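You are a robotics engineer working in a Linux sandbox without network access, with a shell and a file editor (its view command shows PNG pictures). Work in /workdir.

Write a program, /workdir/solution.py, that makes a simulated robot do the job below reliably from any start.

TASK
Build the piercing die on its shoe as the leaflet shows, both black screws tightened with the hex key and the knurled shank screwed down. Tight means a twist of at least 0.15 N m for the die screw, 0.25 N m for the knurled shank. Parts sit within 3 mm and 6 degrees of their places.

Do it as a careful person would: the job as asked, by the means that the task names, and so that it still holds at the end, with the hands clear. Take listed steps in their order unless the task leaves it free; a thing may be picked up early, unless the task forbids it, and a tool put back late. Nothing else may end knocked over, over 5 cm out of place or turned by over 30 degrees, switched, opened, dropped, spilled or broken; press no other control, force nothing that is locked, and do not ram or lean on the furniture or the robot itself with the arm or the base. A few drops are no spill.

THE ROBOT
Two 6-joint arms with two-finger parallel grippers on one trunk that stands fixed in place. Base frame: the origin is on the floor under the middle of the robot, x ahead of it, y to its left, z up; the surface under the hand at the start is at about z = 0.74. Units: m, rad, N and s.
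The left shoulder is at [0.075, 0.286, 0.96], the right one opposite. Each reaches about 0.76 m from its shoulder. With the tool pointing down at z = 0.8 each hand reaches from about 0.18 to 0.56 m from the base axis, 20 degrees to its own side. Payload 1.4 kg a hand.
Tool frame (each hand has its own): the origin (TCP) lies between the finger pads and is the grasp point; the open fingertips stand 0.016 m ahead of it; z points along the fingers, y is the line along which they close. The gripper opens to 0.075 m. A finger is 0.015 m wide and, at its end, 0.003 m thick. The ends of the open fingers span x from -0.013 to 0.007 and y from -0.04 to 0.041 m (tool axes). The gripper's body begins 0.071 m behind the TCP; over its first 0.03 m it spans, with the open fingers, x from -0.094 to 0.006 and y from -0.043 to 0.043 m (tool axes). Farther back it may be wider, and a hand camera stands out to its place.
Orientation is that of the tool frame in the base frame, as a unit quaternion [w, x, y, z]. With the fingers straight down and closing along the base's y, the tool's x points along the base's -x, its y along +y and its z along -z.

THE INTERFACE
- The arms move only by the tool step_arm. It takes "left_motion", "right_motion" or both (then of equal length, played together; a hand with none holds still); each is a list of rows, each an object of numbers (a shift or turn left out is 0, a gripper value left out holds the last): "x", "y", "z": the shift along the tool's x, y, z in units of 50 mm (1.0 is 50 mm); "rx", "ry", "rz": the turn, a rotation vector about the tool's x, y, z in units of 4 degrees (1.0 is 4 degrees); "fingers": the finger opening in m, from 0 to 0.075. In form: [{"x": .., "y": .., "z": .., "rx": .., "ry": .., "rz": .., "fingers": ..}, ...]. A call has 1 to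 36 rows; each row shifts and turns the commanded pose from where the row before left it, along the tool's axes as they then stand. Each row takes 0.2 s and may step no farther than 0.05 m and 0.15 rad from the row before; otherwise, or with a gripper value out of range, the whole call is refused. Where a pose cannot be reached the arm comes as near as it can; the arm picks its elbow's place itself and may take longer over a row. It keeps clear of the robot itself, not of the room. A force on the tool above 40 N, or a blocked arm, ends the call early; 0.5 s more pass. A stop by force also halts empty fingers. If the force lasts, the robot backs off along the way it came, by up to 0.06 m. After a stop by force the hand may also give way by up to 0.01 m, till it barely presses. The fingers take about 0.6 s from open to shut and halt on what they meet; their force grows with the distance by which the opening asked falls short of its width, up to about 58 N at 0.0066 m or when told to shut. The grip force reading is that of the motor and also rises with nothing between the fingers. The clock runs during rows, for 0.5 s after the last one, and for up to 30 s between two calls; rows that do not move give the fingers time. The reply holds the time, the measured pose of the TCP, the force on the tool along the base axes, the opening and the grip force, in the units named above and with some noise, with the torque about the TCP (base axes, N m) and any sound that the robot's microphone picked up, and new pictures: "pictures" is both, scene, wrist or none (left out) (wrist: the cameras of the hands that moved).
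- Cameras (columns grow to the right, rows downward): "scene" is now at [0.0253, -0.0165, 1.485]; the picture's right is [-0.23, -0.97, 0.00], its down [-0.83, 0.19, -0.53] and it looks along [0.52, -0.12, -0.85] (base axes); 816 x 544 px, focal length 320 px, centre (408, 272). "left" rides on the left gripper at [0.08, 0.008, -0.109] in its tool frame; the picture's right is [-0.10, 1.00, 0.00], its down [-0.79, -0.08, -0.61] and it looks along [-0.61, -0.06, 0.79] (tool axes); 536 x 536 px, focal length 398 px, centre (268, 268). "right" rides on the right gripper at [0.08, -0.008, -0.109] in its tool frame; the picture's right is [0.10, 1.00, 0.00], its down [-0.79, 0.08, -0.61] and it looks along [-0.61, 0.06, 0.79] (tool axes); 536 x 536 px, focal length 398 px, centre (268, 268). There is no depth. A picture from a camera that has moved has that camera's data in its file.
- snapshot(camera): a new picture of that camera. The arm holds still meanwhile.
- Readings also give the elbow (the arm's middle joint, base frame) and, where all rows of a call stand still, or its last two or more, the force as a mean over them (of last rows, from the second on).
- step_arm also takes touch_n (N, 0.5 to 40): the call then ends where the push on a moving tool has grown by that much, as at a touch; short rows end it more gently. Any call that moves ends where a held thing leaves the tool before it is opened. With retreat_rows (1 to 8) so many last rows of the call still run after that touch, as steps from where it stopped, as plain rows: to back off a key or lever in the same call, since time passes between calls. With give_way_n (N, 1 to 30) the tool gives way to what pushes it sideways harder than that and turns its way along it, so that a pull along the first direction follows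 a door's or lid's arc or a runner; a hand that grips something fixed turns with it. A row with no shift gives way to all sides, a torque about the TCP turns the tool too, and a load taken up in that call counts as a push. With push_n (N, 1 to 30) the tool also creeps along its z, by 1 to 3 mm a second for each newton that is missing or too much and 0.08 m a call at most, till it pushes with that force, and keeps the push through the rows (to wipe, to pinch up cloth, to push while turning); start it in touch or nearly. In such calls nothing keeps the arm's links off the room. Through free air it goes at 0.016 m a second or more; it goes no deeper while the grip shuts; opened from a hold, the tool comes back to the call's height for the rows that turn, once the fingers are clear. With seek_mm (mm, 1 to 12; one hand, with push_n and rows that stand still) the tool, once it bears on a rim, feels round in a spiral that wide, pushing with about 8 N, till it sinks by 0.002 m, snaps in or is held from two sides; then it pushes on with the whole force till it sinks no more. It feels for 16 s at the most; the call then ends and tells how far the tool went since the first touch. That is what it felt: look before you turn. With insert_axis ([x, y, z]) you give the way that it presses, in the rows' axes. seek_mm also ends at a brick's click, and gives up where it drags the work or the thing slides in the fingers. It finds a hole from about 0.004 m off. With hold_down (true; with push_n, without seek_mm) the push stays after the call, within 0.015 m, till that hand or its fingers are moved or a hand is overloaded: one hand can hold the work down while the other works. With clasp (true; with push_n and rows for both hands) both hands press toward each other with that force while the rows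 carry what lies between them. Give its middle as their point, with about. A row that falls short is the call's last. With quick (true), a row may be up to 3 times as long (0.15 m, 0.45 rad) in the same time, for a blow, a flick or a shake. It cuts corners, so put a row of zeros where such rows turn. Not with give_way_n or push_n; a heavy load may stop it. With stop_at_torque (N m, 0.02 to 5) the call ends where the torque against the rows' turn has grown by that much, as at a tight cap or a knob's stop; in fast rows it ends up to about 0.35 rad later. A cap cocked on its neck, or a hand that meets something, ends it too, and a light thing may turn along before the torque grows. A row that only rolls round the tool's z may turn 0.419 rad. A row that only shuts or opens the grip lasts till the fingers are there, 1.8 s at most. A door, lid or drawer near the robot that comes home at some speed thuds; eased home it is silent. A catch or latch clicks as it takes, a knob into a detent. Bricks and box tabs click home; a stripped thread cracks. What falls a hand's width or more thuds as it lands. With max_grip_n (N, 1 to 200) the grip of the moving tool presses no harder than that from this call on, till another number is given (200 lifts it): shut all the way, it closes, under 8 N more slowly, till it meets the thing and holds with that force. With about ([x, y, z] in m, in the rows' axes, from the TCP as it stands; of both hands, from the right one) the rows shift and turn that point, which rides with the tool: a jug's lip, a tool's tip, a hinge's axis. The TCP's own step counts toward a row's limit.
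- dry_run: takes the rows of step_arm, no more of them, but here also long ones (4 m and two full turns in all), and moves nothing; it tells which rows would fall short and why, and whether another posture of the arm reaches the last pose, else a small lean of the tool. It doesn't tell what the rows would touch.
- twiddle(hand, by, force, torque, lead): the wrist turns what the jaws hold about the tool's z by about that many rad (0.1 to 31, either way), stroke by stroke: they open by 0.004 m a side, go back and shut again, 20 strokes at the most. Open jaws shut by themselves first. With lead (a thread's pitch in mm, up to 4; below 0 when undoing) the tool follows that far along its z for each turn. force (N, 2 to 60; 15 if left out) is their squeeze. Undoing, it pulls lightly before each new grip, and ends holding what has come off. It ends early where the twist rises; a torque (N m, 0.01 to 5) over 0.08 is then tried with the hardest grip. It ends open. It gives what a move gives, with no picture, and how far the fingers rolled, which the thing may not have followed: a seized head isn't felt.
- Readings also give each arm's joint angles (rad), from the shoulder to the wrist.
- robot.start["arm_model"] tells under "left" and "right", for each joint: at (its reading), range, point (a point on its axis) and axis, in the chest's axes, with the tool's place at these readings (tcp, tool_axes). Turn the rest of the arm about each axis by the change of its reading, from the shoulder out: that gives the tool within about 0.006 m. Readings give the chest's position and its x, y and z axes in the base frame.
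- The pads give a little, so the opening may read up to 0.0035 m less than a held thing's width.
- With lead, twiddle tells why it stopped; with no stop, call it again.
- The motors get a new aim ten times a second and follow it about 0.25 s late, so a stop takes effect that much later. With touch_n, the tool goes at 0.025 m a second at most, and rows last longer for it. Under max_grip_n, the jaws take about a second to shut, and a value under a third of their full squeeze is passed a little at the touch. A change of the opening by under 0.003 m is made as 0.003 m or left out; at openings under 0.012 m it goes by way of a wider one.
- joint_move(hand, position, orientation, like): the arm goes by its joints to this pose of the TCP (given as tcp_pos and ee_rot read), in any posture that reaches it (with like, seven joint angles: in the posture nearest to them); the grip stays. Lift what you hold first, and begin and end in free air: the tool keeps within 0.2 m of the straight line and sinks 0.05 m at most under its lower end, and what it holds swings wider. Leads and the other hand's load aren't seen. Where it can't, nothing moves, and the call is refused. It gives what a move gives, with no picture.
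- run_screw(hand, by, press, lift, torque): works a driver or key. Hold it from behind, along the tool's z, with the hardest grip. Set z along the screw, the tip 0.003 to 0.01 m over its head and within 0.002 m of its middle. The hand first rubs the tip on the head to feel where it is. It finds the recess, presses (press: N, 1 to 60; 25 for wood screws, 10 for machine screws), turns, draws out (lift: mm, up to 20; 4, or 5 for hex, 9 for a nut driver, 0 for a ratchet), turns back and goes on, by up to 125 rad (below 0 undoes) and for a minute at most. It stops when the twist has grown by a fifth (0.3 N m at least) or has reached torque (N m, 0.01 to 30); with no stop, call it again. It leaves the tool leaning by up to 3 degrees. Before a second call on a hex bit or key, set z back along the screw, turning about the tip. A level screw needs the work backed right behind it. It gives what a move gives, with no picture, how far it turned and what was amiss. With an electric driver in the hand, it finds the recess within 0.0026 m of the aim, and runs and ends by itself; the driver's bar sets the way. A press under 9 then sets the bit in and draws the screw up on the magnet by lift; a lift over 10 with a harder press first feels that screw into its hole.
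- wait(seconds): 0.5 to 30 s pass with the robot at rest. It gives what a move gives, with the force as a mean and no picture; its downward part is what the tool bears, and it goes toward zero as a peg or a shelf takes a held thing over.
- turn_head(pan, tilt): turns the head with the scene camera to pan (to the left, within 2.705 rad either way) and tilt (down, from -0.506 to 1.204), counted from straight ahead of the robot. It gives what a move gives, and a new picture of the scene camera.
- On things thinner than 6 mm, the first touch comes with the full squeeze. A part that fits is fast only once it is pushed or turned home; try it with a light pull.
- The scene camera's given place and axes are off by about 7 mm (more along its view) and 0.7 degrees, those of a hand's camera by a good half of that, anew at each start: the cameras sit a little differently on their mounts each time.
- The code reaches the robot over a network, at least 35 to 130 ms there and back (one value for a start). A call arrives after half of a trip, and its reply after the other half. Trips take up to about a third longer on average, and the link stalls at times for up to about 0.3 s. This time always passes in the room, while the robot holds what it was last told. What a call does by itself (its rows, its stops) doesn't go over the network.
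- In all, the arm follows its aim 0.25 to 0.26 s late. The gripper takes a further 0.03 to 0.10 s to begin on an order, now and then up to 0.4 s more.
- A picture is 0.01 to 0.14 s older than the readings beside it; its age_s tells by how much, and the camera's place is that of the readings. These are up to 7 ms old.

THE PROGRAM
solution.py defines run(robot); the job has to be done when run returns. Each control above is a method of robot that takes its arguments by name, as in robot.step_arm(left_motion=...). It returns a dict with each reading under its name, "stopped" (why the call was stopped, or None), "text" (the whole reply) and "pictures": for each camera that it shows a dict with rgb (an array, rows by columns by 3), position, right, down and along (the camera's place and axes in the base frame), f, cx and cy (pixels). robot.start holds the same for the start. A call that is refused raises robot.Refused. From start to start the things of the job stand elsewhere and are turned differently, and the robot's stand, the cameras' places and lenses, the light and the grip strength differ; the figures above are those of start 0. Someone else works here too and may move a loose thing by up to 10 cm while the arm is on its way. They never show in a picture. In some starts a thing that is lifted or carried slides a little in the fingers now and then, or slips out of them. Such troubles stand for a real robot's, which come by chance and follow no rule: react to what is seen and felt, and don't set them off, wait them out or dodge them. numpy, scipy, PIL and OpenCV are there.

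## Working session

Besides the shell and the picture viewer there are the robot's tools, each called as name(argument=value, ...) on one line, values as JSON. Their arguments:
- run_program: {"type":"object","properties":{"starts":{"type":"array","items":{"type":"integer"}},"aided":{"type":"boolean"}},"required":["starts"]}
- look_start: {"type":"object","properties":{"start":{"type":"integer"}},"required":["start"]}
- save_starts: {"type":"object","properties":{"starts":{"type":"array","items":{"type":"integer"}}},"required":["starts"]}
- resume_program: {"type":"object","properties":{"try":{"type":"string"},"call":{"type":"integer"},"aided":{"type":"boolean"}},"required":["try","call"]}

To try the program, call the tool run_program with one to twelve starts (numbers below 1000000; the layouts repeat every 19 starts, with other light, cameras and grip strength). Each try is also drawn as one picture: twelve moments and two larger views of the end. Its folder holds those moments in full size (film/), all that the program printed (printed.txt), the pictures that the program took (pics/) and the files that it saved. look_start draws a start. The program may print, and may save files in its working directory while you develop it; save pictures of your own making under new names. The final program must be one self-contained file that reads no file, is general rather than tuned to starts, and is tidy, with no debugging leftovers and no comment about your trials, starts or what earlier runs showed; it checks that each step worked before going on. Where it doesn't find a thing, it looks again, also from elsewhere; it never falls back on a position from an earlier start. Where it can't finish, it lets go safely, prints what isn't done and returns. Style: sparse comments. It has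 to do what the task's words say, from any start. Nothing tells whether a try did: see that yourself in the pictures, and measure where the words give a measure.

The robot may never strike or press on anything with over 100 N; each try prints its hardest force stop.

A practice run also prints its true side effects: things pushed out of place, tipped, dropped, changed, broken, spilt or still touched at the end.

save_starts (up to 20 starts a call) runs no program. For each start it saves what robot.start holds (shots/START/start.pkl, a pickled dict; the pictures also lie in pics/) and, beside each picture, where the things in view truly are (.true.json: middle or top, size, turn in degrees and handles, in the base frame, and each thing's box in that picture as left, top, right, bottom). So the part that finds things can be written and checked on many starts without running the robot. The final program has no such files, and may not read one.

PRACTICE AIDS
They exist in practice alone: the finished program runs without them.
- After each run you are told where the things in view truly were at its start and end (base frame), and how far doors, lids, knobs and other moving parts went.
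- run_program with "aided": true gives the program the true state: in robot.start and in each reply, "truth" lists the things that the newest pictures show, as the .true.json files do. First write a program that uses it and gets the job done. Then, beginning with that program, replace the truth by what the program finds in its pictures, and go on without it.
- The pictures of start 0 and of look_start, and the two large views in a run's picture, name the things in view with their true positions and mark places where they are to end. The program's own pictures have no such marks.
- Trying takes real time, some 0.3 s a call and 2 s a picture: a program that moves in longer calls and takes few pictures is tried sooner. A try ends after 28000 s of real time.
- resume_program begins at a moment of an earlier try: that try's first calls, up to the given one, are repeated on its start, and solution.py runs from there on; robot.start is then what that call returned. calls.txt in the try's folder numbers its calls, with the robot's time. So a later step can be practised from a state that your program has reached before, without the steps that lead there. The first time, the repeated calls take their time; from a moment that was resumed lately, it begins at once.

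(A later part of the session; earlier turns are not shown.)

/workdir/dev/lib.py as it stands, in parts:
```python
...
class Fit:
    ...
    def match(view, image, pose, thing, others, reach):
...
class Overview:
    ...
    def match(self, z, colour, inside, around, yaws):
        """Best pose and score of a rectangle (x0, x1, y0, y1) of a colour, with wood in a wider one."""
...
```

```bash
cd /workdir; grep -n -E "wound|   in |TROUBLE|steady|head |held" runs/063_start112/notes.txt | cut -c1-210 | sed -n 1,220p
```

```text
228:  held [ 1.28 -0.06 -0.21] 0.26 
237:  steady [-0.12 -1.97  0.04]
242:  held [ 1.49  0.06 -0.43] 0.5 
243:  head [428.06 -21.67  53.5 ] 0.0 (array([ -2.06, -11.33,   0.  ]), -141.0, 0)
245:   in [-0.6  -0.32 -1.43] [3.2 2.  9.6]
246:   wound 125.42 Tz 0.05 [] F [-2.5 -3.   2.2] off [ 1.03 -3.2   3.37]
251:  held [ 1.52  0.08 -0.39] 0.44 
252:  head [428.06 -21.67  53.5 ] 0.32 (array([ -2.06, -11.33,   0.31]), 101.0, 0)
256:   in [ 0.54 -0.48 -1.55] [3.7 1.8 8.2]
257:   wound 125.44 Tz 0.03 [] F [-4.6 -4.8 -3.8] off [ 1.4  -3.91  1.75]
266:  held [ 1.39 -0.26  4.86] 2.37 
267:  head [428.06 -21.67  53.5 ] 0.63 (array([ -2.06, -11.33,   0.63]), 11.0, 0)
271:   in [-0.25 -0.24 -5.18] [ 2.8  1.9 -0.1]
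272:   wound 125.45 Tz 0.04 [] F [-6.5 -4.4 -2.5] off [-0.03 -1.63 -1.01]
277:  held [ 1.47 -0.24  4.89] 2.39 
278:  head [428.06 -21.67  53.5 ] 0.95 (array([ -2.06, -11.33,  -0.05]), -108.0, 0)
282:   in [ 0.97  0.17 -2.91] [4.1 2.6 7.2]
283:   wound 125.45 Tz 0.06 [] F [-4.5 -2.5 -0.6] off [ 0.89 -2.67  1.68]
288:  held [ 1.73 -0.26  4.78] 2.41 
289:  head [428.06 -21.67  53.5 ] 1.26 (array([ -2.06, -11.33,   0.26]), 172.0, 0)
291:   in [ 0.17  1.22 -2.73] [5.4 3.1 6.9]
292:   wound 125.86 Tz 0.02 [] F [-5.8 -4.5 -1.8] off [ 1.44 -3.96 -0.63]
297:  held [ 1.76 -0.27  4.85] 2.44 
298:  head [428.06 -21.67  53.5 ] 1.58 (array([ -2.06, -11.33,   0.58]), 63.0, 0)
302:   in [ 0.83  0.72 -2.81] [ 0.6 -0.7  5. ]
303:   wound 125.74 Tz 0.07 [] F [-5.9 -4.9 -1.9] off [-0.89 -3.51  0.49]
308:  held [ 1.83 -0.25  4.84] 2.37 
309:  head [428.06 -21.67  53.5 ] 1.89 (array([ -2.06, -11.33,  -0.11]), -50.0, 0)
313:   in [ 0.2  -0.5  -5.88] [5.2 2.5 0.1]
314:   wound 125.75 Tz 0.05 [] F [-5.5 -4.  -3.9] off [ 1.01 -2.84 -1.05]
319:  held [ 1.82 -0.27  4.88] 2.39 
320:  head [428.06 -21.67  53.5 ] 2.21 (array([ -2.06, -11.33,   0.21]), -169.0, 0)
324:   in [ 0.27 -0.5  -7.66] [-0.3  1.   1.3]
325:   wound 125.85 Tz 0.01 [] F [-4.5 -4.2 -3.2] off [ 0.18 -2.86 -0.64]
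330:  held [ 1.94 -0.27  4.8 ] 2.32 
331:  head [428.06 -21.67  53.5 ] 2.52 (array([ -2.06, -11.33,  -0.48]), 71.0, 0)
335:   in [-0.19  0.05 -7.52] [-0.2 -0.1  1. ]
336:   wound 125.92 Tz 0.05 [] F [-4.2 -4.7 -3.3] off [ 1.31 -5.41 -0.54]
341:  held [ 2.05 -0.3   4.84] 2.38 
342:  head [428.06 -21.67  53.5 ] 2.84 (array([ -2.06, -11.33,  -0.16]), -49.0, 0)
344:   in [ 0.44  0.37 -4.45] [3.4 2.4 9.5]
345:   wound 125.35 Tz 0.02 [] F [-0.8 -1.6  4.7] off [ 0.86 -1.26  2.81]
350:  held [ 2.08 -0.34  4.89] 2.33 
351:  head [428.06 -21.67  53.5 ] 3.15 (array([ -2.06, -11.33,   0.15]), -159.0, 0)
353:   in [ 0.32 -0.62 -6.35] [4.1 1.9 8.9]
354:   wound 125.29 Tz 0.05 [] F [ 0.8 -0.2  5.2] off [-1.07 -2.15  2.84]
359:  held [ 2.16 -0.34  4.84] 2.28 
360:  head [428.06 -21.67  53.5 ] 3.47 (array([ -2.06, -11.33,  -0.53]), 77.0, 0)
363:   in [-0.95 -1.46 -5.  ] [4.4 2.7 6.5]
364:   wound 125.3 Tz 0.01 [] F [-4.2 -4.2  2.2] off [-0.09  1.28  2.33]
369:  held [ 2.2  -0.32  4.88] 2.24 
370:  head [428.06 -21.67  53.5 ] 3.78 (array([ -2.06, -11.33,  -0.22]), -7.0, 0)
372:   in [-0.36  0.23 -6.56] [4.3 2.8 6.7]
373:   wound 125.61 Tz 0.01 [] F [-4.4 -5.1 -2.4] off [ 1.24 -1.59 -1.11]
378:  held [ 2.23 -0.31  4.9 ] 2.22 
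379:  head [428.06 -21.67  53.5 ] 4.1 (array([ -2.06, -11.33,   0.1 ]), -108.0, 0)
383:   in [-0.94  0.61 -8.69] [-3.7 -2.5 -1.2]
385:   wound 57.51 Tz 0.5 [0.5] F [-1.6 -2.9 -0.3] off [ 1.34 -1.1  -0.88]
390:  held [ 2.4  -0.35  4.78] 2.29 
391:  head [428.06 -21.67  53.5 ] 4.41 (array([ -2.06, -11.33,  -0.59]), -159.0, 0)
393:   in [-0.17 -0.28 -7.37] [3.9 3.5 8.8]
395:   wound 65.08 Tz 0.6 [0.33, 0.6] F [3.7 1.2 6. ] off [ 1.18 -2.9   0.92]
402:  held [ 2.34 -0.42  4.87] 2.2 
411:  steady [ 0.26 -1.95  0.71]
416:  held [ 2.19 -0.13  4.9 ] 2.11 
417:  head [390.38  22.97  53.5 ] 0.0 (array([-0.38, -9.97,  0.  ]), -165.0, 0)
421:   in [ 0.03 -0.96 -4.9 ] [5.6 3.8 3.9]
422:   wound 126.01 Tz 0.05 [] F [-5.2 -5.4 -1.1] off [ 1.08 -1.54 -1.22]
427:  held [ 2.11 -0.16  5.  ] 2.18 
428:  head [390.38  22.97  53.5 ] 0.32 (array([-0.38, -9.97,  0.31]), 77.0, 0)
432:   in [-0.17 -0.28 -5.05] [-3.3 -2.8 -1.1]
433:   wound 126.0 Tz 0.03 [] F [-3.  -4.4 -3. ] off [ 2.22 -1.69 -0.42]
438:  held [ 2.26 -0.19  4.98] 2.18 
439:  head [390.38  22.97  53.5 ] 0.63 (array([-0.38, -9.97,  0.63]), -44.0, 0)
441:   in [ 0.48 -0.6  -5.85] [-1.8 -0.5 -0.2]
442:   wound 125.38 Tz 0.07 [] F [-0.5 -0.5  2.3] off [ 2.1  -1.43  0.61]
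447:  held [ 2.35 -0.19  5.  ] 2.14 
448:  head [390.38  22.97  53.5 ] 0.95 (array([-0.38, -9.97, -0.05]), -163.0, 0)
450:   in [ 0.92  0.29 -2.05] [3.8 3.  9.4]
451:   wound 125.68 Tz 0.09 [] F [2.6 1.7 6.7] off [ 2.69 -4.17  3.84]
456:  held [ 2.35 -0.21  4.97] 2.12 
457:  head [390.38  22.97  53.5 ] 1.26 (array([-0.38, -9.97,  0.26]), 78.0, 0)
461:   in [-0.21 -0.49 -4.21] [0.2 0.4 0.4]
462:   wound 125.55 Tz 0.1 [] F [-5.3 -5.6 -4.4] off [ 0.06 -1.41 -0.24]
467:  held [ 2.47 -0.23  4.98] 2.1 
468:  head [390.38  22.97  53.5 ] 1.58 (array([-0.38, -9.97, -0.42]), -43.0, 0)
470:   in [ 0.57  0.3  -2.89] [2.1 2.4 8.1]
471:   wound 125.6 Tz 0.03 [] F [2.7 3.  8.3] off [ 1.99 -2.58  4.76]
476:  held [ 2.48 -0.23  5.01] 2.01 
477:  head [390.38  22.97  53.5 ] 1.89 (array([-0.38, -9.97, -0.11]), -165.0, 0)
481:   in [-0.52  0.3  -6.53] [0.1 0.7 0.4]
482:   wound 126.06 Tz 0.06 [] F [-4.5 -5.1 -4.8] off [ 2.82 -1.82  0.07]
487:  held [ 2.52 -0.26  5.06] 1.99 
488:  head [390.38  22.97  53.5 ] 2.21 (array([-0.38, -9.97,  0.21]), 77.0, 0)
492:   in [-0.7   0.28 -6.73] [0.6 0.2 1.3]
493:   wound 126.0 Tz 0.05 [] F [ 1.8  2.1 -1.6] off [ 2.98  0.17 -0.16]
498:  held [ 2.71 -0.27  4.93] 1.98 
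499:  head [390.38  22.97  53.5 ] 2.52 (array([-0.38, -9.97, -0.48]), -43.0, 0)
502:   in [-0.21 -0.14 -7.54] [1.6 2.9 0.5]
503:   wound 126.15 Tz 0.05 [] F [-2.9 -3.1 -1.7] off [ 3.11 -1.12  0.31]
510:  held [ 2.6  -0.28  5.03] 1.93 
511:  head [390.38  22.97  53.5 ] 2.84 (array([-0.38, -9.97, -0.16]), -164.0, 0)
514:   in [-0.67  0.15 -7.58] [-0.8 -0.6  0. ]
515:   wound 126.02 Tz 0.08 [] F [-2.  -3.3 -0.8] off [ 3.14 -2.15  1.4 ]
521:  held [ 2.78 -0.29  5.02] 1.98 
522:  head [390.38  22.97  53.5 ] 3.15 (array([-0.38, -9.97, -0.85]), 76.0, 0)
524:   in [ 0.62 -0.95 -8.83] [3.3 3.2 3.7]
525:   wound 126.31 Tz 0.04 [] F [-2.6 -4.6 -0.9] off [ 1.15 -1.18  0.65]
530:  held [ 2.74 -0.29  5.07] 1.9 
531:  head [390.38  22.97  53.5 ] 3.47 (array([-0.38, -9.97, -0.53]), -44.0, 0)
533:   in [ 0.21 -0.53 -8.81] [0.7 0.5 0.7]
534:   wound 125.55 Tz 0.12 [] F [-4.4 -4.9 -2.4] off [ 0.37 -2.67  0.1 ]
539:  held [ 2.83 -0.3   5.03] 1.89 
540:  head [390.38  22.97  53.5 ] 3.78 (array([-0.38, -9.97, -1.22]), -162.0, 0)
542:   in [ 1.49  1.89 -6.38] [-1.4  0.2  6.3]
543:   wound 125.79 Tz 0.04 [] F [-0.8 -1.3  3.4] off [3.76 1.89 3.22]
549:  held [ 2.95 -0.3   5.01] 1.86 
550:  head [390.38  22.97  53.5 ] 4.1 (array([-0.38, -9.97, -0.9 ]), -163.0, 0)
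552:   in [ 0.62 -1.17 -8.59] [-2.7 -1.7 -0.2]
554:   wound 27.56 Tz 0.53 [0.53] F [ 6.7  4.3 -1.5] off [ 0.89 -0.83 -0.73]
559:  held [ 3.08 -0.28  5.04] 2.02 
560:  head [390.38  22.97  53.5 ] 4.41 (array([-0.38, -9.97, -0.59]), 177.0, 0)
562:   in [ 0.1  -0.33 -5.99] [ 2.4  2.6 10.6]
563:   wound 125.71 Tz 0.07 [] F [2.5 2.2 7.2] off [-1.16  0.92  4.62]
568:  held [ 3.02 -0.3   5.  ] 1.93 
569:  head [390.38  22.97  53.5 ] 4.5 (array([-0.38, -9.97, -0.5 ]), 177.0, 0)
572:   in [ 0.08  0.83 -5.54] [4.2 2.7 8.4]
573:   wound 125.67 Tz 0.06 [] F [-4.7 -5.2  2.1] off [ 1.51 -0.14  2.28]
578:  held [ 3.34 -0.31  4.97] 2.0 
579:  head [390.38  22.97  53.5 ] 4.5 (array([-0.38, -9.97, -0.5 ]), 177.0, 0)
583:   in [-1.19 -1.39 -2.79] [ 2.9  2.3 12.2]
584:   wound 125.61 Tz 0.02 [] F [-2.2 -1.8  5.5] off [0.5  2.02 4.46]
589:  held [ 3.64 -0.24  7.28] 2.93 
590:  head [390.38  22.97  53.5 ] 4.5 (array([-0.38, -9.97, -0.5 ]), 177.0, 0)
594:   in [ 0.25  0.6  -5.6 ] [1.8 1.6 9.7]
595:   wound 125.5 Tz 0.08 [] F [-3.2 -3.1  4.4] off [2.83 3.42 4.67]
600:  held [ 3.71 -0.24  7.74] 3.02 
601:  head [390.38  22.97  53.5 ] 4.5 (array([-0.38, -9.97, -0.5 ]), 177.0, 0)
604:   in [-0.19 -0.3  -5.54] [4.7 3.5 6.5]
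605:   wound 125.26 Tz 0.07 [] F [1.9 1.6 8.8] off [-0.04  0.53  3.  ]
610:  held [ 3.68 -0.25  7.89] 3.02 
611:  head [390.38  22.97  53.5 ] 4.5 (array([-0.38, -9.97, -0.5 ]), 177.0, 0)
613:   in [-0.26 -0.14 -6.53] [-1.  -2.5  5.1]
615:   wound 34.78 Tz 0.55 [0.25, 0.55] F [4.7 2.3 3. ] off [ 1.49 -1.22 -0.08]
620:  held [ 3.64 -0.31  7.91] 3.14 
621:  head [390.38  22.97  53.5 ] 4.5 (array([-0.38, -9.97, -0.5 ]), 170.0, 0)
625:   in [-0.3   0.38 -6.03] [3.4 3.1 8.2]
626:   wound 125.44 Tz 0.05 [] F [-3.3 -4.8  6.2] off [ 1.11 -0.64  4.6 ]
631:  held [ 3.65 -0.27  8.01] 3.15 
632:  head [390.38  22.97  53.5 ] 4.5 (array([-0.38, -9.97, -0.5 ]), 170.0, 0)
634:   in [-0.24 -1.47 -7.62] [2.5 3.  8.8]
636:   wound 40.03 Tz 0.67 [0.38, 0.67] F [-0.8 -2.7  0.6] off [ 1.47 -1.94  0.67]
641:  held [ 3.78 -0.35  7.94] 3.09 
642:  head [390.38  22.97  53.5 ] 4.5 (array([-0.38, -9.97, -0.5 ]), 165.0, 0)
644:   in [-0.03  0.57 -6.87] [ 2.2  1.2 10.5]
645:   wound 125.26 Tz 0.04 [] F [-3.5 -3.7  4.5] off [2.08 2.29 4.4 ]
650:  held [ 3.75 -0.39  7.93] 3.04 
651:  head [390.38  22.97  53.5 ] 4.5 (array([-0.38, -9.97, -0.5 ]), 165.0, 0)
655:   in [-0.1   0.84 -5.85] [-0.2 -1.   7.6]
656:   wound 125.27 Tz 0.08 [] F [-2.  -3.7  5.4] off [2.46 0.86 4.05]
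661:  held [ 3.66 -0.39  8.02] 3.04 
662:  head [390.38  22.97  53.5 ] 4.5 (array([-0.38, -9.97, -0.5 ]), 165.0, 0)
666:   in [-0.02 -0.1  -6.01] [-4.2 -3.2  3.8]
667:   wound 125.48 Tz 0.11 [] F [-3.3 -4.1  3.2] off [ 0.18 -0.73  3.47]
672:  held [ 3.79 -0.33  8.08] 3.06 
673:  head [390.38  22.97  53.5 ] 4.5 (array([-0.38, -9.97, -0.5 ]), 165.0, 0)
677:   in [-0.55 -0.48 -7.  ] [3.8 2.5 7. ]
679:   wound 43.98 Tz 0.82 [0.42, 0.82] F [-4.4 -6.2 -4.6] off [ 1.9  -3.54 -0.33]
684:  held [ 3.73 -0.32  7.94] 3.02 
685:  head [390.38  22.97  53.5 ] 4.5 (array([-0.38, -9.97, -0.5 ]), 161.0, 0)
687:   in [ 0.83 -0.36 -6.01] [ 2.6  2.  10.4]
688:   wound 125.74 Tz 0.07 [] F [-2.9 -3.3  6.9] off [2.38 2.19 4.55]
693:  held [ 4.09 -0.35  7.97] 3.21 
694:  head [390.38  22.97  53.5 ] 4.5 (array([-0.38, -9.97, -0.5 ]), 161.0, 0)
696:   in [ 0.41  0.95 -5.58] [4.  2.6 9.7]
697:   wound 125.3 Tz 0.06 [] F [2.1 1.5 6.6] off [1.72 1.74 4.26]
698:TROUBLE a screw does not get tight
738:  held [ 2.1   0.13 -0.55] 1.88 
747:  steady [-0.16 -2.1   0.48]
752:  held [ 2.53  0.01 -0.77] 1.95 
753:  head [390.38  22.97  53.5 ] 4.5 (array([-0.38, -9.97, -0.5 ]), 161.0, 0)
755:   in [-1.23 -0.61 -6.22] [ 4.   1.9 10.9]
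757:   wound 46.09 Tz 0.5 [0.5] F [5.1 3.7 2.5] off [1.08 0.13 0.25]
762:  held [ 2.62 -0.19 -0.79] 1.87 
763:  head [390.38  22.97  53.5 ] 4.5 (array([-0.38, -9.97, -0.5 ]), 160.0, 0)
767:   in [-0.35 -0.9  -7.59] [2.6 0.7 6.1]
769:   wound 47.82 Tz 0.59 [0.59] F [4.5 2.6 3.8] off [-0.8  -1.9   0.42]
868:  STOP right stopped in row 5 (right hand): the held thing left the tool; the commanded pose is now the measured one [] [-1.5 -0.6 -0.7] 0.0
942:  STOP right stopped in row 4 (right hand): the held thing left the tool; the commanded pose is now the measured one [] [6.7 0.2 1.3] 0.0
```

```bash
cd /workdir; cat src/m8_hands.py
```

```text
# ---------------------------------------------------------------- watching one hand with the other

class Watcher(Planner):
    """Measures a part against its hosts with both hand cameras."""

    def vantages(self, arm, points, swept):
        """Poses of the other hand, clear of this one's poses, that give some points a second line of sight."""
        observer = self.partner(arm)
        neighbour = np.vstack([arm.skeleton(T) for T in swept])
        obstacles, screen = Obstacles(self.others()), Obstacles([*self.others(), whole_hand(arm)])
        everything = Obstacles([*self.others(), *(Thing(self.held.kind, T @ self.grip) for T in swept if self.held)])
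        clutter = Obstacles([t for t in self.others() if not t.firm])
        cloud, middle, poses = self.cloud(observer, 75), points.mean(0), []
        for _ in range(3000):
            T = self.aim(observer, middle, *self.random.uniform((190, -100, 5, -25), (600, 100, 60, 25)), row=150)
            if (observer.margin(T) > 0.05 and not screen.hidden(points, (T @ observer.eye)[:3, 3]).any()
                    and self.gap(cloud, T, everything) > 20 and apart(observer.skeleton(T), neighbour) > 45):
                poses.append(T)
                if len(poses) == 100:
                    break
        own = arm.pose @ arm.eye
        rays = np.array([own, *(T @ observer.eye for T in poses)])[:, :3, 3] - middle
        sights = unit(rays) / norm(rays, axis=1)[:, None] * np.sqrt(np.clip(4 * unit(rays)[:, 2:], 0.1, 1))
        sights *= [[1 - 0.9 * clutter.hidden(ring(*middle, 14, 8)[0], middle + ray).mean()] for ray in rays]
        worth = abs(np.cross(sights[:, None], sights)[..., 2])
        local = apply(inverse(own), points)
        sees = (abs(local[:, :2] / local[:, 2:]) < 0.6).all() and not obstacles.hidden(points, own[:3, 3]).any()
        worth[0] *= 2 * (sees and unit(rays[0])[2] > 0.27)
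        worth[:, 0] = 0
        while worth.max() > 0:
            pair = [i for i in np.unravel_index(worth.argmax(), worth.shape) if i]
            route = [observer.pose] + [poses[i - 1] for i in pair]
            barred = [i for i, A, B in zip(pair, route, route[1:]) if not self.path(observer, A, B, 75, 0)]
            if not barred:
                note('  vantages', len(poses), [(round(norm(rays[i])), round(np.degrees(np.arctan2(*rays[i, 1::-1]))), round(np.degrees(np.arcsin(unit(rays[i])[2])))) for i in pair], 'barred', (worth.sum(1) + worth.sum(0) == 0).sum())  #dbg
                return route[1:]
            worth[barred[0]] = worth[:, barred[0]] = 0
        note('  NO vantages')  #dbg
        return []

    def observe(self, arm, vantages, seat):
        """Views of both hands, set right by a seat's hosts. The vantages are visited back and forth."""
        observer, hand = self.partner(arm), whole_hand(arm)
        views = [self.look(arm)]
        for T in vantages:
            if norm(observer.pose[:3, 3] - T[:3, 3]) < 10 or self.approach(observer, T):
                views.append(self.look(observer))
                views[-1].screens = [hand]
        vantages.reverse()
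        if self.held:
            self.held.pose = arm.pose @ self.grip
        return self.by_hosts(views, seat)

    def by_hosts(self, views, seat):
        group = Group(seat.hosts, seat.entry)
        for view in views:
            fit = Fit([view], group, group.pose, loose(2, 0.005), self.things, (7, 4, 2, 2))
            if fit.share < 0.65 and fit.count > 20:
                wide = wide_fit([view], group, group.pose, loose(3.5, 0.005), self.things, self.random)
                note('   widehost', fit.share, wide.share, (wide.pose - fit.pose)[:3, 3])  #dbg
                fit = wide if wide.share > fit.share + 0.1 else fit
            view.play = (2 if view is views[0] else 3.5) * np.eye(3)
            if fit.share > 0.45 and fit.count > 20:
                view.pose = group.pose @ inverse(fit.pose) @ view.pose
                view.play = np.linalg.cholesky(fit.covariance[:3, :3] + 0.1 * np.eye(3))
            elif fit.count > 20: shot(self, view, 'nohost', *seat.hosts)  #dbg
            note('   host', view.arm.name, fit.share, fit.count, untwist(inverse(group.pose) @ fit.pose) * [1, 1, 1, 57, 57, 57], norm(view.play, axis=1))  #dbg
        return views

    def fit_in_hand(self, views, tool, grip, doubt=1.0):
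        return wide_fit(views, self.held, tool @ grip, doubt * slipping(grip), self.others(), self.random)

    def fits_along(self, views, tool, fit, direction, distances):
        """Fits of the held thing from places along a line in the tool's frame."""
        grip, start = inverse(tool) @ fit.poses[0], np.r_[np.zeros(6), fit.plays]
        return [Fit(views, self.held, tool @ shift(*distance * direction) @ grip, slipping(grip) / 2, self.others(), (3, 2, 2), start)
                for distance in distances]

    def track(self, views):
        """Sets right how the held thing sits in the fingers, and where the hand is. The first view is its own.

        Returns the share of its outline that was found.
        """
        arm, thing = self.holder, self.held
        tool = views[0].pose @ inverse(arm.eye)
        fit = self.fit_in_hand(views, tool, self.grip, self.doubt)
        for sunk in (0, 5, 10) if fit.share < 0.78 else ():
            slid = self.fit_in_hand(views, shift(z=-sunk) @ tool, self.grip, 1 if sunk else 2.5)
            if slid.share > fit.share + 0.1 and slid.share * slid.count > 1.15 * fit.share * fit.count + 8:
                note('  SLID', sunk, fit.share, fit.count, slid.share, slid.count, (slid.pose - fit.pose)[:3, 3])  #dbg
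                fit = slid
        if thing.kind == 'pillar' and fit.pose[2, 2] > 0.8:  # its sides look the same when it has sunk
            slid = max(self.fits_along(views, tool, fit, -self.grip[:3, 2], range(4, 64, 4)), key=lambda fit: fit.surplus)
            note('   axial', fit.surplus, slid.surplus, (slid.pose - fit.pose)[:3, 3])  #dbg
            fit = slid if slid.surplus > fit.surplus + 5 else fit
        if fit.support < 0.5 and len(views) > 1:  # the hand's own camera barely sees depth
            ray = unit((apply(self.grip, UP * thing.shape.height / 2) - arm.eye[:3, 3]) * (1, 0, 1))
            rivals = self.fits_along(views, tool, fit, ray, (-2, 2, -4, 4, -6, 6))
            was = fit  #dbg
            fit = max((f for f in rivals if f.share > 0.42 and f.support > fit.support + 0.18), key=lambda f: f.support, default=fit)
            if fit is not was: note('  DEPTH', was.share, was.support, fit.share, fit.support, (fit.pose - was.pose)[:3, 3])  #dbg
        before = arm.pose @ self.grip  #dbg
        if fit.share > 0.4:
            self.grip, self.doubt = inverse(tool) @ fit.poses[0], 0.6
            arm.astray = arm.astray + fit.pose[:3, 3] - (arm.pose @ self.grip)[:3, 3]
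        thing.pose = arm.pose @ self.grip
        note('   track', len(views), fit.share, fit.count, fit.pose[:3, 3] - before[:3, 3], 'arm', arm.astray, np.sqrt(fit.covariance.diagonal()[:3]) if fit.share else '')  #dbg
        for view, T in zip(views, fit.poses): shot(self, view, 'track', Thing(thing.kind, T))  #dbg
        return fit.share


# ---------------------------------------------------------------- handling parts

# Where a part is tried when it lands on the rim of its hole.
PECKS = [(r * np.cos(a), r * np.sin(a)) for r, count in ((0, 2), (1.8, 6), (3.6, 10))
         for a in np.arange(count) * 2 * np.pi / count + r]


class Handler(Watcher):
    """Picks parts up and sets them down."""

    def descend(self, arm, goal, point, offsets, tolerance=5.0):
        """Steps down through offsets from a pose, steering a point of the tool back over its place.

        Returns the pose that has to be asked for to get there.
        """
        trim = np.zeros(3)
        for _ in range(3):
            for offset in offsets:
                stopped = self.slide(arm, shift(*trim + offset) @ goal, 10)
                miss = apply(goal, point) + offset - apply(arm.pose, point)
                if stopped or miss[2] < -5.5 and arm.force[2] > 6:
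                    note('   blocked', miss, offset, arm.force)  #dbg
                    raise Trouble(f'the {arm.name} hand lands on something')
                trim += 0.7 * np.clip(miss, -4, 4)
            note('   miss', miss)  #dbg
            if norm(miss[:2]) < tolerance:
                break
        if norm(miss) > 10:
            raise Trouble(f'the {arm.name} hand does not get to its place')
        return shift(*trim) @ goal

    def way_down(self, thing, stance, goal):
        """Offsets for the way down to a grip; they give way to what leaves a finger little room."""
        cloud, across = self.cloud(stance.arm, stance.opening), unit(goal[:3, 1] * (1, 1, 0))
        points, walls, part = apply(goal, cloud[:, :3]), Obstacles(self.others(thing)), Obstacles([thing])

        def room(offset):
            return min(4.5, (walls.distance(points + offset, 60) - cloud[:, 3]).min(), part.distance(points + offset).min() + 1.5)

        steps = np.outer((min(norm(stance.away), 20), 10, 4, 0), unit(stance.away))
        offsets = [max((step + y * across for y in (0, -1, 1, -2, 2, -3, 3, -4, 4)), key=room) for step in steps]
        if min(map(room, offsets)) < -2.5:
            raise Trouble(f'the {thing.kind} lies too close to something')
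        return [offsets[0] - steps[0] + stance.away, *offsets]

    def press_down(self, arm, goal, point, step=6.0):
        """Lowers the tool to a pose, or till it bears on something. Returns how far a point of it is short."""
        level, free = apply(goal, point)[2], min(arm.force[2], 3)
        height = short = apply(arm.pose, point)[2] - level
        while True:
            height = max(min(short - step, height - 2), -1)
            stopped = self.follow(arm, [shift(z=height) @ goal], 3)
            short = apply(arm.pose, point)[2] - level
            if stopped or height == -1 or short - height > step * (0.7 if arm.force[2] > free + 4 else 1.6):
                note('   down', short, height, apply(arm.pose, point)[:2] - apply(goal, point)[:2], 'F', arm.force, free)  #dbg
                return short

    def spot(self, thing, view):
        """Finds a part anew near where it was."""
        others = self.others(thing)

        def outline(guess):
            return Fit([view], thing, guess.thing.pose, sliding(thing, guess.thing.pose, 1.5, 0.05, 0.5), others, (4, 3, 2, 2))

        evidence = [Evidence(view, self.bench, [t for t in self.fixed() if t is not thing])]
        guess = Guess(thing.kind, thing.pose, evidence, others).search(8, rad(16))
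        if (rival := guess.or_reversed()) is not guess and outline(rival).share > outline(guess).share - 0.05:
            guess = rival
        if guess.quality < 0.8:
            rival = Guess(thing.kind, thing.pose, evidence, others).search(24, rad(40))
            guess = rival if rival.quality > max(guess.quality + 0.3, 0.7) else guess
        pose, fit = guess.thing.pose, outline(guess)
        if guess.quality < 0.5:
            rival = wide_fit([view], thing, thing.pose, sliding(thing, thing.pose, 2, 0.05, 0.5), others, self.random)
            fit = max(fit, rival, key=lambda fit: fit.share)
        note('  spot', thing.kind, 'q', guess.quality, guess.cover, 'share', fit.share, fit.count, guess.thing.middle - thing.middle, fit.moved if fit.share else '')  #dbg
        shot(self, view, 'spot', Thing(thing.kind, fit.pose if fit.share > 0.4 else pose))  #dbg
        if guess.quality < 0.25 and fit.share <= 0.4:
            raise Lost(thing, 'is not where it was')
        thing.pose = fit.pose if fit.share > 0.4 else pose

    def sight(self, thing, view):
        """Sets a hand right by its view of a part whose place is known. The key may lean and turn in its hole."""
        in_hole, view.play = thing.kind == 'key' and thing.pose[2, 2] > 0.9, 2 * np.eye(3)
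        ways = np.c_[sliding(thing, thing.pose, 0.5, 0.03), in_hole * np.diag([0, 0, 0, 0.02, 0.02, 0.07])[:, 3:]]
        fit = wide_fit([view], thing, thing.pose, ways, self.others(thing), self.random)
        note('  sight', thing.kind, fit.share, fit.count, fit.pose[:3, 3] - fit.poses[0][:3, 3], np.degrees(yaw_of(inverse(thing.pose) @ fit.pose)))  #dbg
        shot(self, view, 'spot', Thing(thing.kind, fit.poses[0]))  #dbg
        if fit.share < (0.55 if in_hole else 0.3 * (fit.count > 50)):
            raise Lost(thing, 'is not where it was')
        if fit.share > 0.4:
            view.arm.astray = view.arm.astray + thing.pose[:3, 3] - fit.poses[0][:3, 3]
            thing.pose = thing.pose @ rot_z(in_hole * yaw_of(inverse(thing.pose) @ fit.pose))

    def look_down(self, arm, thing, near):
        """A steep view of a part, from a place near a pose."""
        obstacles, screen, cloud = Obstacles(self.others()), Obstacles(self.others(thing)), self.cloud(arm, 75)
        points, best = apply(thing.pose, thing.shape.skin[::5]), (np.inf, None)
        for _ in range(600):
            T = self.aim(arm, thing.middle, *self.random.uniform((190, -70, -10, -15), (400, 70, 45, 15)))
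            eye = (T @ arm.eye)[:3, 3]
            cost = (norm(eye - thing.middle) / 60 + 20 * max(0.75 - unit(eye - thing.middle)[2], 0)
                    + norm(untwist(inverse(near) @ T)[3:]))
            if cost < best[0] and arm.margin(T) > 0.05 and self.gap(cloud, T, obstacles) > 20:
                best = min(best, (cost + 8 * screen.hidden(points, eye).mean(), T), key=lambda choice: choice[0])
        if best[1] is not None:
            self.approach(arm, best[1])
        return self.look(arm)

    def pick(self, thing, stance):
        arm, hold = stance.arm, stance.hold
        variant, hover = inverse(thing.pose) @ stance.part, shift(*stance.away) @ stance.tool
        eye, pinch = (hover @ arm.eye)[:3, 3], apply(stance.tool, hold.pinch)
        around = pinch + np.vstack([np.eye(3)[:2], -np.eye(3)[:2]]) * 10
        poor = unit(eye - pinch)[2] < 0.5 or Obstacles(self.others(thing)).hidden(around, eye).sum() > 1
        stowed = thing.kind == 'key' and stance.seat.hosts
        self.use(arm)
        if poor and not stowed:
            self.spot(thing, self.look_down(arm, thing, hover))
        clouds = {w: self.cloud(arm, w) for w in np.minimum(stance.opening + np.array((10, 20)), 75)}
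        roomy = [w for w, cloud in clouds.items()
                 if min(self.gap(cloud, hover, Obstacles(self.others())), self.berth(arm, cloud, hover)) > 5]
        self.travel(arm, hover, max(roomy, default=stance.opening))
        (self.sight if poor or stowed else self.spot)(thing, self.look(arm))
        thing.pose = thing.pose @ variant
        stance.astray = (arm.astray + (stance.part - thing.pose)[:3, 3]).clip(-4, 4)
        goal = thing.pose @ hold.askew(stance.skew)
        if norm(goal[:3, :3] - stance.tool[:3, :3]) > 0.7 or norm((goal - stance.tool)[:3, 3]) > 13 or arm.margin(goal) < -0.03:
            raise Trouble(f'the {thing.kind} lies otherwise than it seemed')
        start, *offsets = self.way_down(thing, stance, goal)
        if np.any(np.array(offsets)[:, :2]): note('  aside', norm(np.array(offsets)[:, :2], axis=1))  #dbg
        self.slide(arm, shift(*start) @ goal, fingers=stance.opening)
        self.descend(arm, goal, (0, 0, 10), offsets)
        self.stay(arm, 1, fingers=0)
        note('  grip', arm.width, hold.width, untwist(inverse(goal) @ arm.pose) * [1, 1, 1, 57, 57, 57])  #dbg
        if not -3.6 < arm.width - hold.width < 1:
            self.let_go(arm, stance)
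            raise Lost(thing, 'did not come between the fingers')
        slip = untwist(inverse(arm.pose) @ goal) * (1, 0, 1, 0, 1, 0)
        self.holder, self.held, self.clamp = arm, thing, arm.width
        self.grip, self.doubt = twist(slip) @ inverse(hold.pose), 1.0
        self.slide(arm, shift(z=max(stance.rise, 35)) @ goal, 8)
        if stance.skew:
            view = self.look(arm)
            grips = [twist(slip) @ inverse(hold.askew(angle)) for angle in np.linspace(0, stance.skew, 4)]
            shares = [self.fit_in_hand([view], arm.pose, grip).share for grip in grips]
            note('  skew', stance.skew, np.array(shares))  #dbg
            if max(shares) > shares[0] + 0.1:
                self.grip = grips[np.argmax(shares)]
                raise Trouble(f'the {thing.kind} sits askew in the fingers')
        if thing.kind == 'pillar' and stance.seat.hosts:
            self.track([self.look(arm)])
            self.doubt = 1.0

    def let_go(self, arm, stance):
        if self.held:
            self.send(arm, [shift(z=1) @ arm.reading])
            self.held.pose = arm.pose @ self.grip
        self.holder = self.held = None
        self.stay(arm, 1, fingers=stance.opening)
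        self.slide(arm, shift(*rot_z(stance.turn)[:3, :3] @ stance.away) @ arm.pose)

    def insert(self, stance):
        """Puts the held part into or onto its hosts. Returns the vantages from which that was watched."""
        arm, seat = stance.arm, stance.seat
        hover = shift(z=stance.rise) @ stance.part @ inverse(self.grip)
        self.travel(arm, hover)
        arm.astray, jams = stance.astray, 0
        vantages = self.vantages(arm, seat.entry + np.outer((4, 12), UP), [hover, stance.tool])
        for attempt, (x, y) in enumerate(PECKS):
            if self.track(self.observe(arm, vantages, seat)) < 0.33 and attempt > 2:
                break
            foot, goal = self.grip[:3, 3], shift(x, y) @ stance.part @ inverse(self.grip)
            goal = self.descend(arm, goal, foot, np.outer(seat.depth + np.array((9, 5, 2.5)), UP), 1.2)
            short = self.push_in(stance, goal, vantages)
            jams += short < seat.depth
            if short < min(6, seat.depth - stance.drop - 7) or jams == 3:
                return vantages
            note('  PECK', x, y, short)  #dbg
            self.slide(arm, shift(z=seat.depth + 10) @ goal)
        raise Trouble(f'the {self.held.kind} does not go in')

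    def push_in(self, stance, goal, vantages):
        """Lowers the held part, and looks where the feel leaves a doubt. Returns how far it stuck short, or inf."""
        arm, seat, kind = stance.arm, stance.seat, self.held.kind
        short = stance.drop + self.press_down(arm, shift(z=stance.drop) @ goal, self.grip[:3, 3])
        if short > seat.depth - 2:
            return np.inf
        if short < min(stance.drop + 3, seat.depth - 10) and kind not in ('shank', 'key'):
            return 0
        self.track(self.observe(arm, vantages, seat))
        foot = self.held.pose[:3, 3] - seat.entry
        note('  foot', foot)  #dbg
        if foot[2] > (-13 if kind == 'key' else -4) or norm(foot[:2]) > (1.8 if kind == 'shank' else 3 if foot[2] > -7 else 7):
            return np.inf
        short = foot[2] + seat.depth - stance.drop
        if short < 4 or kind == 'shank':
            return 0
        for i, (x, y) in enumerate(PECKS[1:8 if foot[2] < -12 else 2]):
            goal = shift(2 * x, 2 * y, stance.drop) @ stance.part @ inverse(self.grip)
            if i:
                self.slide(arm, shift(z=foot[2] + seat.depth - stance.drop + 6) @ goal, 4)
            if (short := self.press_down(arm, goal, self.grip[:3, 3], 7 if i else 9)) < 4.5:
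                break
        return short

    def centre(self, stance, vantages):
        """Shifts the held part, which has play in its seat, till it rests in the middle."""
        for _ in range(3):
            self.track(self.observe(stance.arm, vantages, stance.seat))
            note('  centre', (self.held.pose - stance.part)[:3, 3])  #dbg
            if norm((self.held.pose - stance.part)[:2, 3]) < 1.1:
                return
            self.land(stance, 0.8)

    def land(self, stance, tolerance=5.0):
        arm, foot = stance.arm, self.grip[:3, 3]
        goal = self.descend(arm, stance.part @ inverse(self.grip), foot, np.outer((9, 6, 4), UP), tolerance)
        self.press_down(arm, goal, foot)

    def set_down(self, stance):
        """Brings the held part to a seat and lets go."""
        thing, arm, seat = self.held, stance.arm, stance.seat
        self.use(arm)
        if seat.hosts:
            vantages = self.insert(stance)
            if thing.kind == 'plate':
                self.centre(stance, vantages)
        else:
            self.travel(arm, shift(z=stance.rise) @ stance.part @ inverse(self.grip))
            self.track([self.look(arm)])
            self.land(stance)
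        if stance.turn:
            self.follow(arm, [about(seat.entry, a) @ arm.pose for a in np.linspace(0, stance.turn, 8)], 15)
        self.let_go(arm, stance)
        thing.pose, thing.seat = seat.pose, seat
        if seat.topples:
            self.find_again(thing)
        elif thing.kind == 'key' and seat.hosts:
            thing.pose = about(seat.entry, stance.turn) @ stance.part
            self.check_key(arm)
        elif seat.hosts:
            self.inspect(thing, self.observe(arm, vantages, seat))

    def check_key(self, arm):
        self.use(arm)
        self.sight(self.key, self.look_down(arm, self.key, arm.pose))

    def lay_down(self, rest):
        """Sets the held part on a free place, the same way up as in a pose in which it rested."""
        arm, thing, hold = self.holder, self.held, Hold(inverse(self.grip), (0, 0, 0), self.clamp, 0)
        rest = shift(*-rest[:2, 3], -apply(rest, thing.shape.vertices)[:, 2].min()) @ rest
        opening, obstacles = min(self.clamp + 15, 75), Obstacles(self.others())
        cloud = self.cloud(arm, opening)

        def ease(tool):
            margin = min(arm.margin(tool), arm.margin(shift(z=40) @ tool), 0.3)
            if margin < 0:
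                return margin
            gap = (obstacles.distance(apply(tool, cloud[:, :3]), 80) - cloud[:, 3]).min()
            return min(margin, gap / 40, self.berth(arm, cloud, tool) / 60)

        tool = max((flat(x, y, rad(yaw)) @ rest @ hold.pose for x, y in self.free_places(thing, 12) for yaw in range(0, 360, 15)), key=ease)
        note('  lay down', tool[:3, 3], ease(tool))  #dbg
        if ease(tool) < 0:
            raise Trouble(f'there is no place for the {thing.kind}')
        self.set_down(Stance(Seat(tool @ self.grip), arm, hold, tool, 40, 0, opening, 0))

    def inspect(self, thing, views):
        """Checks that a part that was let go sits in its seat. A bad verdict needs a second look."""
        seat, play = thing.seat, 0.5 if thing.shape.round else 2
        poses = [shift(z=z) @ seat.pose for z in (0, *np.arange(5, seat.depth + 3, 4))]
        for second in (False, True):
            if second:
                top = ring(*thing.pose[:2, 3], thing.pose[2, 3] + thing.shape.height + 2, 13, 6)[0]
                views = self.by_hosts(self.sweep(top, 3), seat) or views
            fits = [Fit(views, thing, T, sliding(thing, T, play, 0.02, 1.5), self.others(thing), (4, 3, 2, 2)) for T in poses]
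            best = max(fits, key=lambda fit: fit.share + 0.12 * (fit is fits[0]))
            off = best.pose[:3, 3] - seat.pose[:3, 3]
            note('  inspect', thing.kind, best.share, best.count, off, np.degrees(wrap(yaw_of(best.pose) - yaw_of(seat.pose))), [round(float(f.share), 2) for f in fits][:6], self.near(Thing(thing.kind, seat.pose)))  #dbg
            for view, T in zip(views, best.poses): shot(self, view, 'seat', Thing(thing.kind, T))  #dbg
            gone = best.share < 0.35 and fits[0].count > 30
            thing.pose = best.pose if not gone and (off[2] > 3.5 or not thing.shape.round) else seat.pose
            if not gone and off[2] < 3.5 and norm(off[:2]) < 3:
                return
            note('DOUBT')  #dbg
        if gone:
            raise Lost(thing, 'is not in its place')
        raise Trouble(f'the {thing.kind} does not sit right')
```

```bash
cd /workdir; ls runs | tail -60 | tr '\n' ' '; cat > dev/tz.py <<'E'
import glob,re,sys
for f in sorted(glob.glob('/workdir/runs/0[56]*/notes.txt')):
    seq=[];out=[]
    for l in open(f):
        if l.startswith('  steady'): 
            if seq: out.append(''.join(seq))
            seq=[]
        if l.startswith('stroke'):
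            if seq: out.append(''.join(seq))
            seq=['S:']
        m=re.match(r'   wound (\S+) Tz (\S+)',l)
        if m:
            tz=float(m[2]); seq.append('T' if tz>(0.55 if seq[:1]==['S:'] else 0.45) else 't' if tz>0.25 else '.')
    if seq: out.append(''.join(seq))
    if out: print(f.split('/')[-2],*out)
E
python dev/tz.py
```

```text
051_start18 052_start11 053_start0 053_start11 053_start12 053_start17 053_start2 053_start6 053_start7 053_start8 054_start12 055_start12 056_start12 057_start12 057_start17 057_start21 057_start27 057_start30 057_start33 057_start48 057_start7 058_start12 059_start22 059_start23 059_start24 059_start28 059_start31 059_start32 059_start49 059_start67 060_start24 060_start32 060_start38 060_start44 060_start49 060_start53 060_start54 060_start56 061_start24 062_start77 062_start78 062_start79 062_start80 062_start83 062_start84 062_start85 062_start86 062_start88 062_start90 062_start92 062_start93 063_start101 063_start102 063_start103 063_start104 063_start106 063_start111 063_start112 063_start98 064_start101 050_start11 ...................................................T............................T
050_start12 .............T..................T
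050_start13 ..............T........................T
050_start14 .................T.................T
050_start15 ..........................T..............T S:.........tT
050_start16 ............................T..............................T S:........T
050_start9 .......................T.........................T S:.........tT
051_start1 .............T ............T S:........T
051_start10 .............T .....................T S:........T
051_start12 ..............T ..................T
051_start13 ................T ............T S:...........T
051_start14 ......................TT .............T S:........T
051_start17 ...............................
051_start18 ..............T .............T S:........T
053_start0 ................T ............T S:........T
053_start11 .............T .................T S:........T
053_start12 ................T ................T S:.........T
053_start17 ............................... ............................... ............................... ...............................
053_start2 ...............T ..............T S:........T
053_start6 .................T........T.... .TT .................T S:........T
053_start7 ...............................
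053_start8 ............T ...............T S:........T
054_start12 S:
057_start12 . .............tTT ..... .......TT
057_start17 ............TT ............T.TT S:........T
057_start21 ............TT ............TT S:........T
057_start27 ...............t ....TT ...............TT S:.........T
057_start33 .............TT ............TT S:........T
057_start7 ................T TT ..............TT S:........T
058_start12 S:.........T
059_start22 ...........tTT ............TT S:........T
059_start23 ................TT ........ ......tTT S:........T
059_start24 ............TT ....
059_start28 ...................... TT ... .................. TT S:.........T
059_start31 .............TT ........... ...TT S:.........T
059_start32 ..................
059_start49 .............TT ... ..........TT
059_start67 .............TT ..............T.TT S:.........tT
060_start24 .............TT ............T.TT S:........T
060_start32 ............TT ........ .......T.T.TT S:...........T
060_start38 ............ .....T.TT ... ..............T..T..TT S:........T
060_start44 .................TT .............TT S:.........T
060_start49 ............TT ......... ....tTT S:........T
060_start53 .............T.TT ................ TT S:.........tT
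060_start56 ...............TT . ...... ........TT S:........T
062_start77 ................. ...TT ............TT S:........T
062_start78 ............TT ............TT S:........T
062_start80 ..................TT ............TT S:........T
062_start86 ....................T.T.TT ..............TT S:.........T
062_start88 ................ TT ...............TT S:.........tT
062_start90 ............TT .............TT S:........T
063_start102 ............TT .............TT S:........T
063_start103 ..............TT ............ ....TT S:.........tT
063_start104 ............TT ..... ...........T..TT S:.........T
063_start106 ............TT ......... ....TT S:........T
063_start111 .............tTT ......... ......TT S:........T
063_start112 .............TT .............T.....T.T...T.. TT
063_start98 ...........tTT ............TT S:........T
```

```bash
cd /workdir; cat > dev/tz2.py <<'E'
import glob,re,sys
for f in sorted(glob.glob('/workdir/runs/0[56]*/notes.txt')):
    seq=[];out=[]
    for l in open(f):
        if l.startswith('  steady') or l.startswith('stroke'): 
            if seq: out.append(seq)
            seq=[]
        m=re.match(r'  head \[.*\] (\S+) \(array\(\[(.*)\]\), (\S+),',l)
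        if m: seq.append(['h',float(m[1]),float(m[2].split(',')[2]),float(m[3])])
        m=re.match(r'   wound (\S+) Tz (\S+)',l)
        if m and seq: seq[-1]+= [float(m[1]),float(m[2])]
    for s in out+[seq]:
        s=[x for x in s if len(x)==6]
        k=[i for i,x in enumerate(s) if x[5]>0.45]
        if k and len(s)-k[0]>2:
            print(f.split('/')[-2],[(round(x[2]-x[1],1),int(x[3]),x[5]) for x in s[k[0]:]])
E
python dev/tz2.py
```

```text
057_start17 [(-4.0, -164, 0.51), (-5.0, 167, 0.04), (-5.0, 167, 0.61), (-5.0, 160, 0.67)]
059_start67 [(-4.0, 120, 0.59), (-5.0, 81, 0.03), (-5.0, 81, 0.73), (-5.0, 77, 0.82)]
060_start24 [(-4.0, -136, 0.52), (-5.0, 149, 0.07), (-5.0, 149, 0.69), (-5.0, 143, 0.57)]
060_start32 [(-4.0, -112, 0.57), (-5.0, 145, 0.05), (-5.0, 145, 0.58), (-5.0, 140, 0.04), (-5.0, 140, 0.8), (-5.0, 132, 0.85)]
060_start38 [(-4.0, -178, 0.48), (-5.0, 149, 0.1), (-5.0, 149, 0.62), (-5.0, 143, 0.73)]
060_start38 [(-5.0, 170, 0.52), (-5.0, 149, 0.0), (-5.0, 149, 0.05), (-5.0, 149, 0.57), (-5.0, 144, 0.02), (-5.0, 144, 0.05), (-5.0, 144, 0.72), (-5.0, 140, 0.73)]
060_start53 [(-5.0, -179, 0.52), (-5.0, 154, 0.05), (-5.0, 154, 0.67), (-5.0, 146, 0.64)]
062_start86 [(-5.0, 177, 0.54), (-5.0, 159, 0.04), (-5.0, 160, 0.68), (-5.0, 151, 0.01), (-5.0, 151, 0.86), (-5.0, 144, 0.83)]
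063_start104 [(-4.0, -55, 0.51), (-5.0, -168, 0.09), (-5.0, -168, 0.01), (-5.0, -168, 0.57), (-5.0, -173, 0.66)]
063_start112 [(-5.0, -163, 0.53), (-5.0, 177, 0.07), (-5.0, 177, 0.06), (-5.0, 177, 0.02), (-5.0, 177, 0.08), (-5.0, 177, 0.07), (-5.0, 177, 0.55), (-5.0, 170, 0.05), (-5.0, 170, 0.67), (-5.0, 165, 0.04), (-5.0, 165, 0.08), (-5.0, 165, 0.11), (-5.0, 165, 0.82), (-5.0, 161, 0.07), (-5.0, 161, 0.06)]
```

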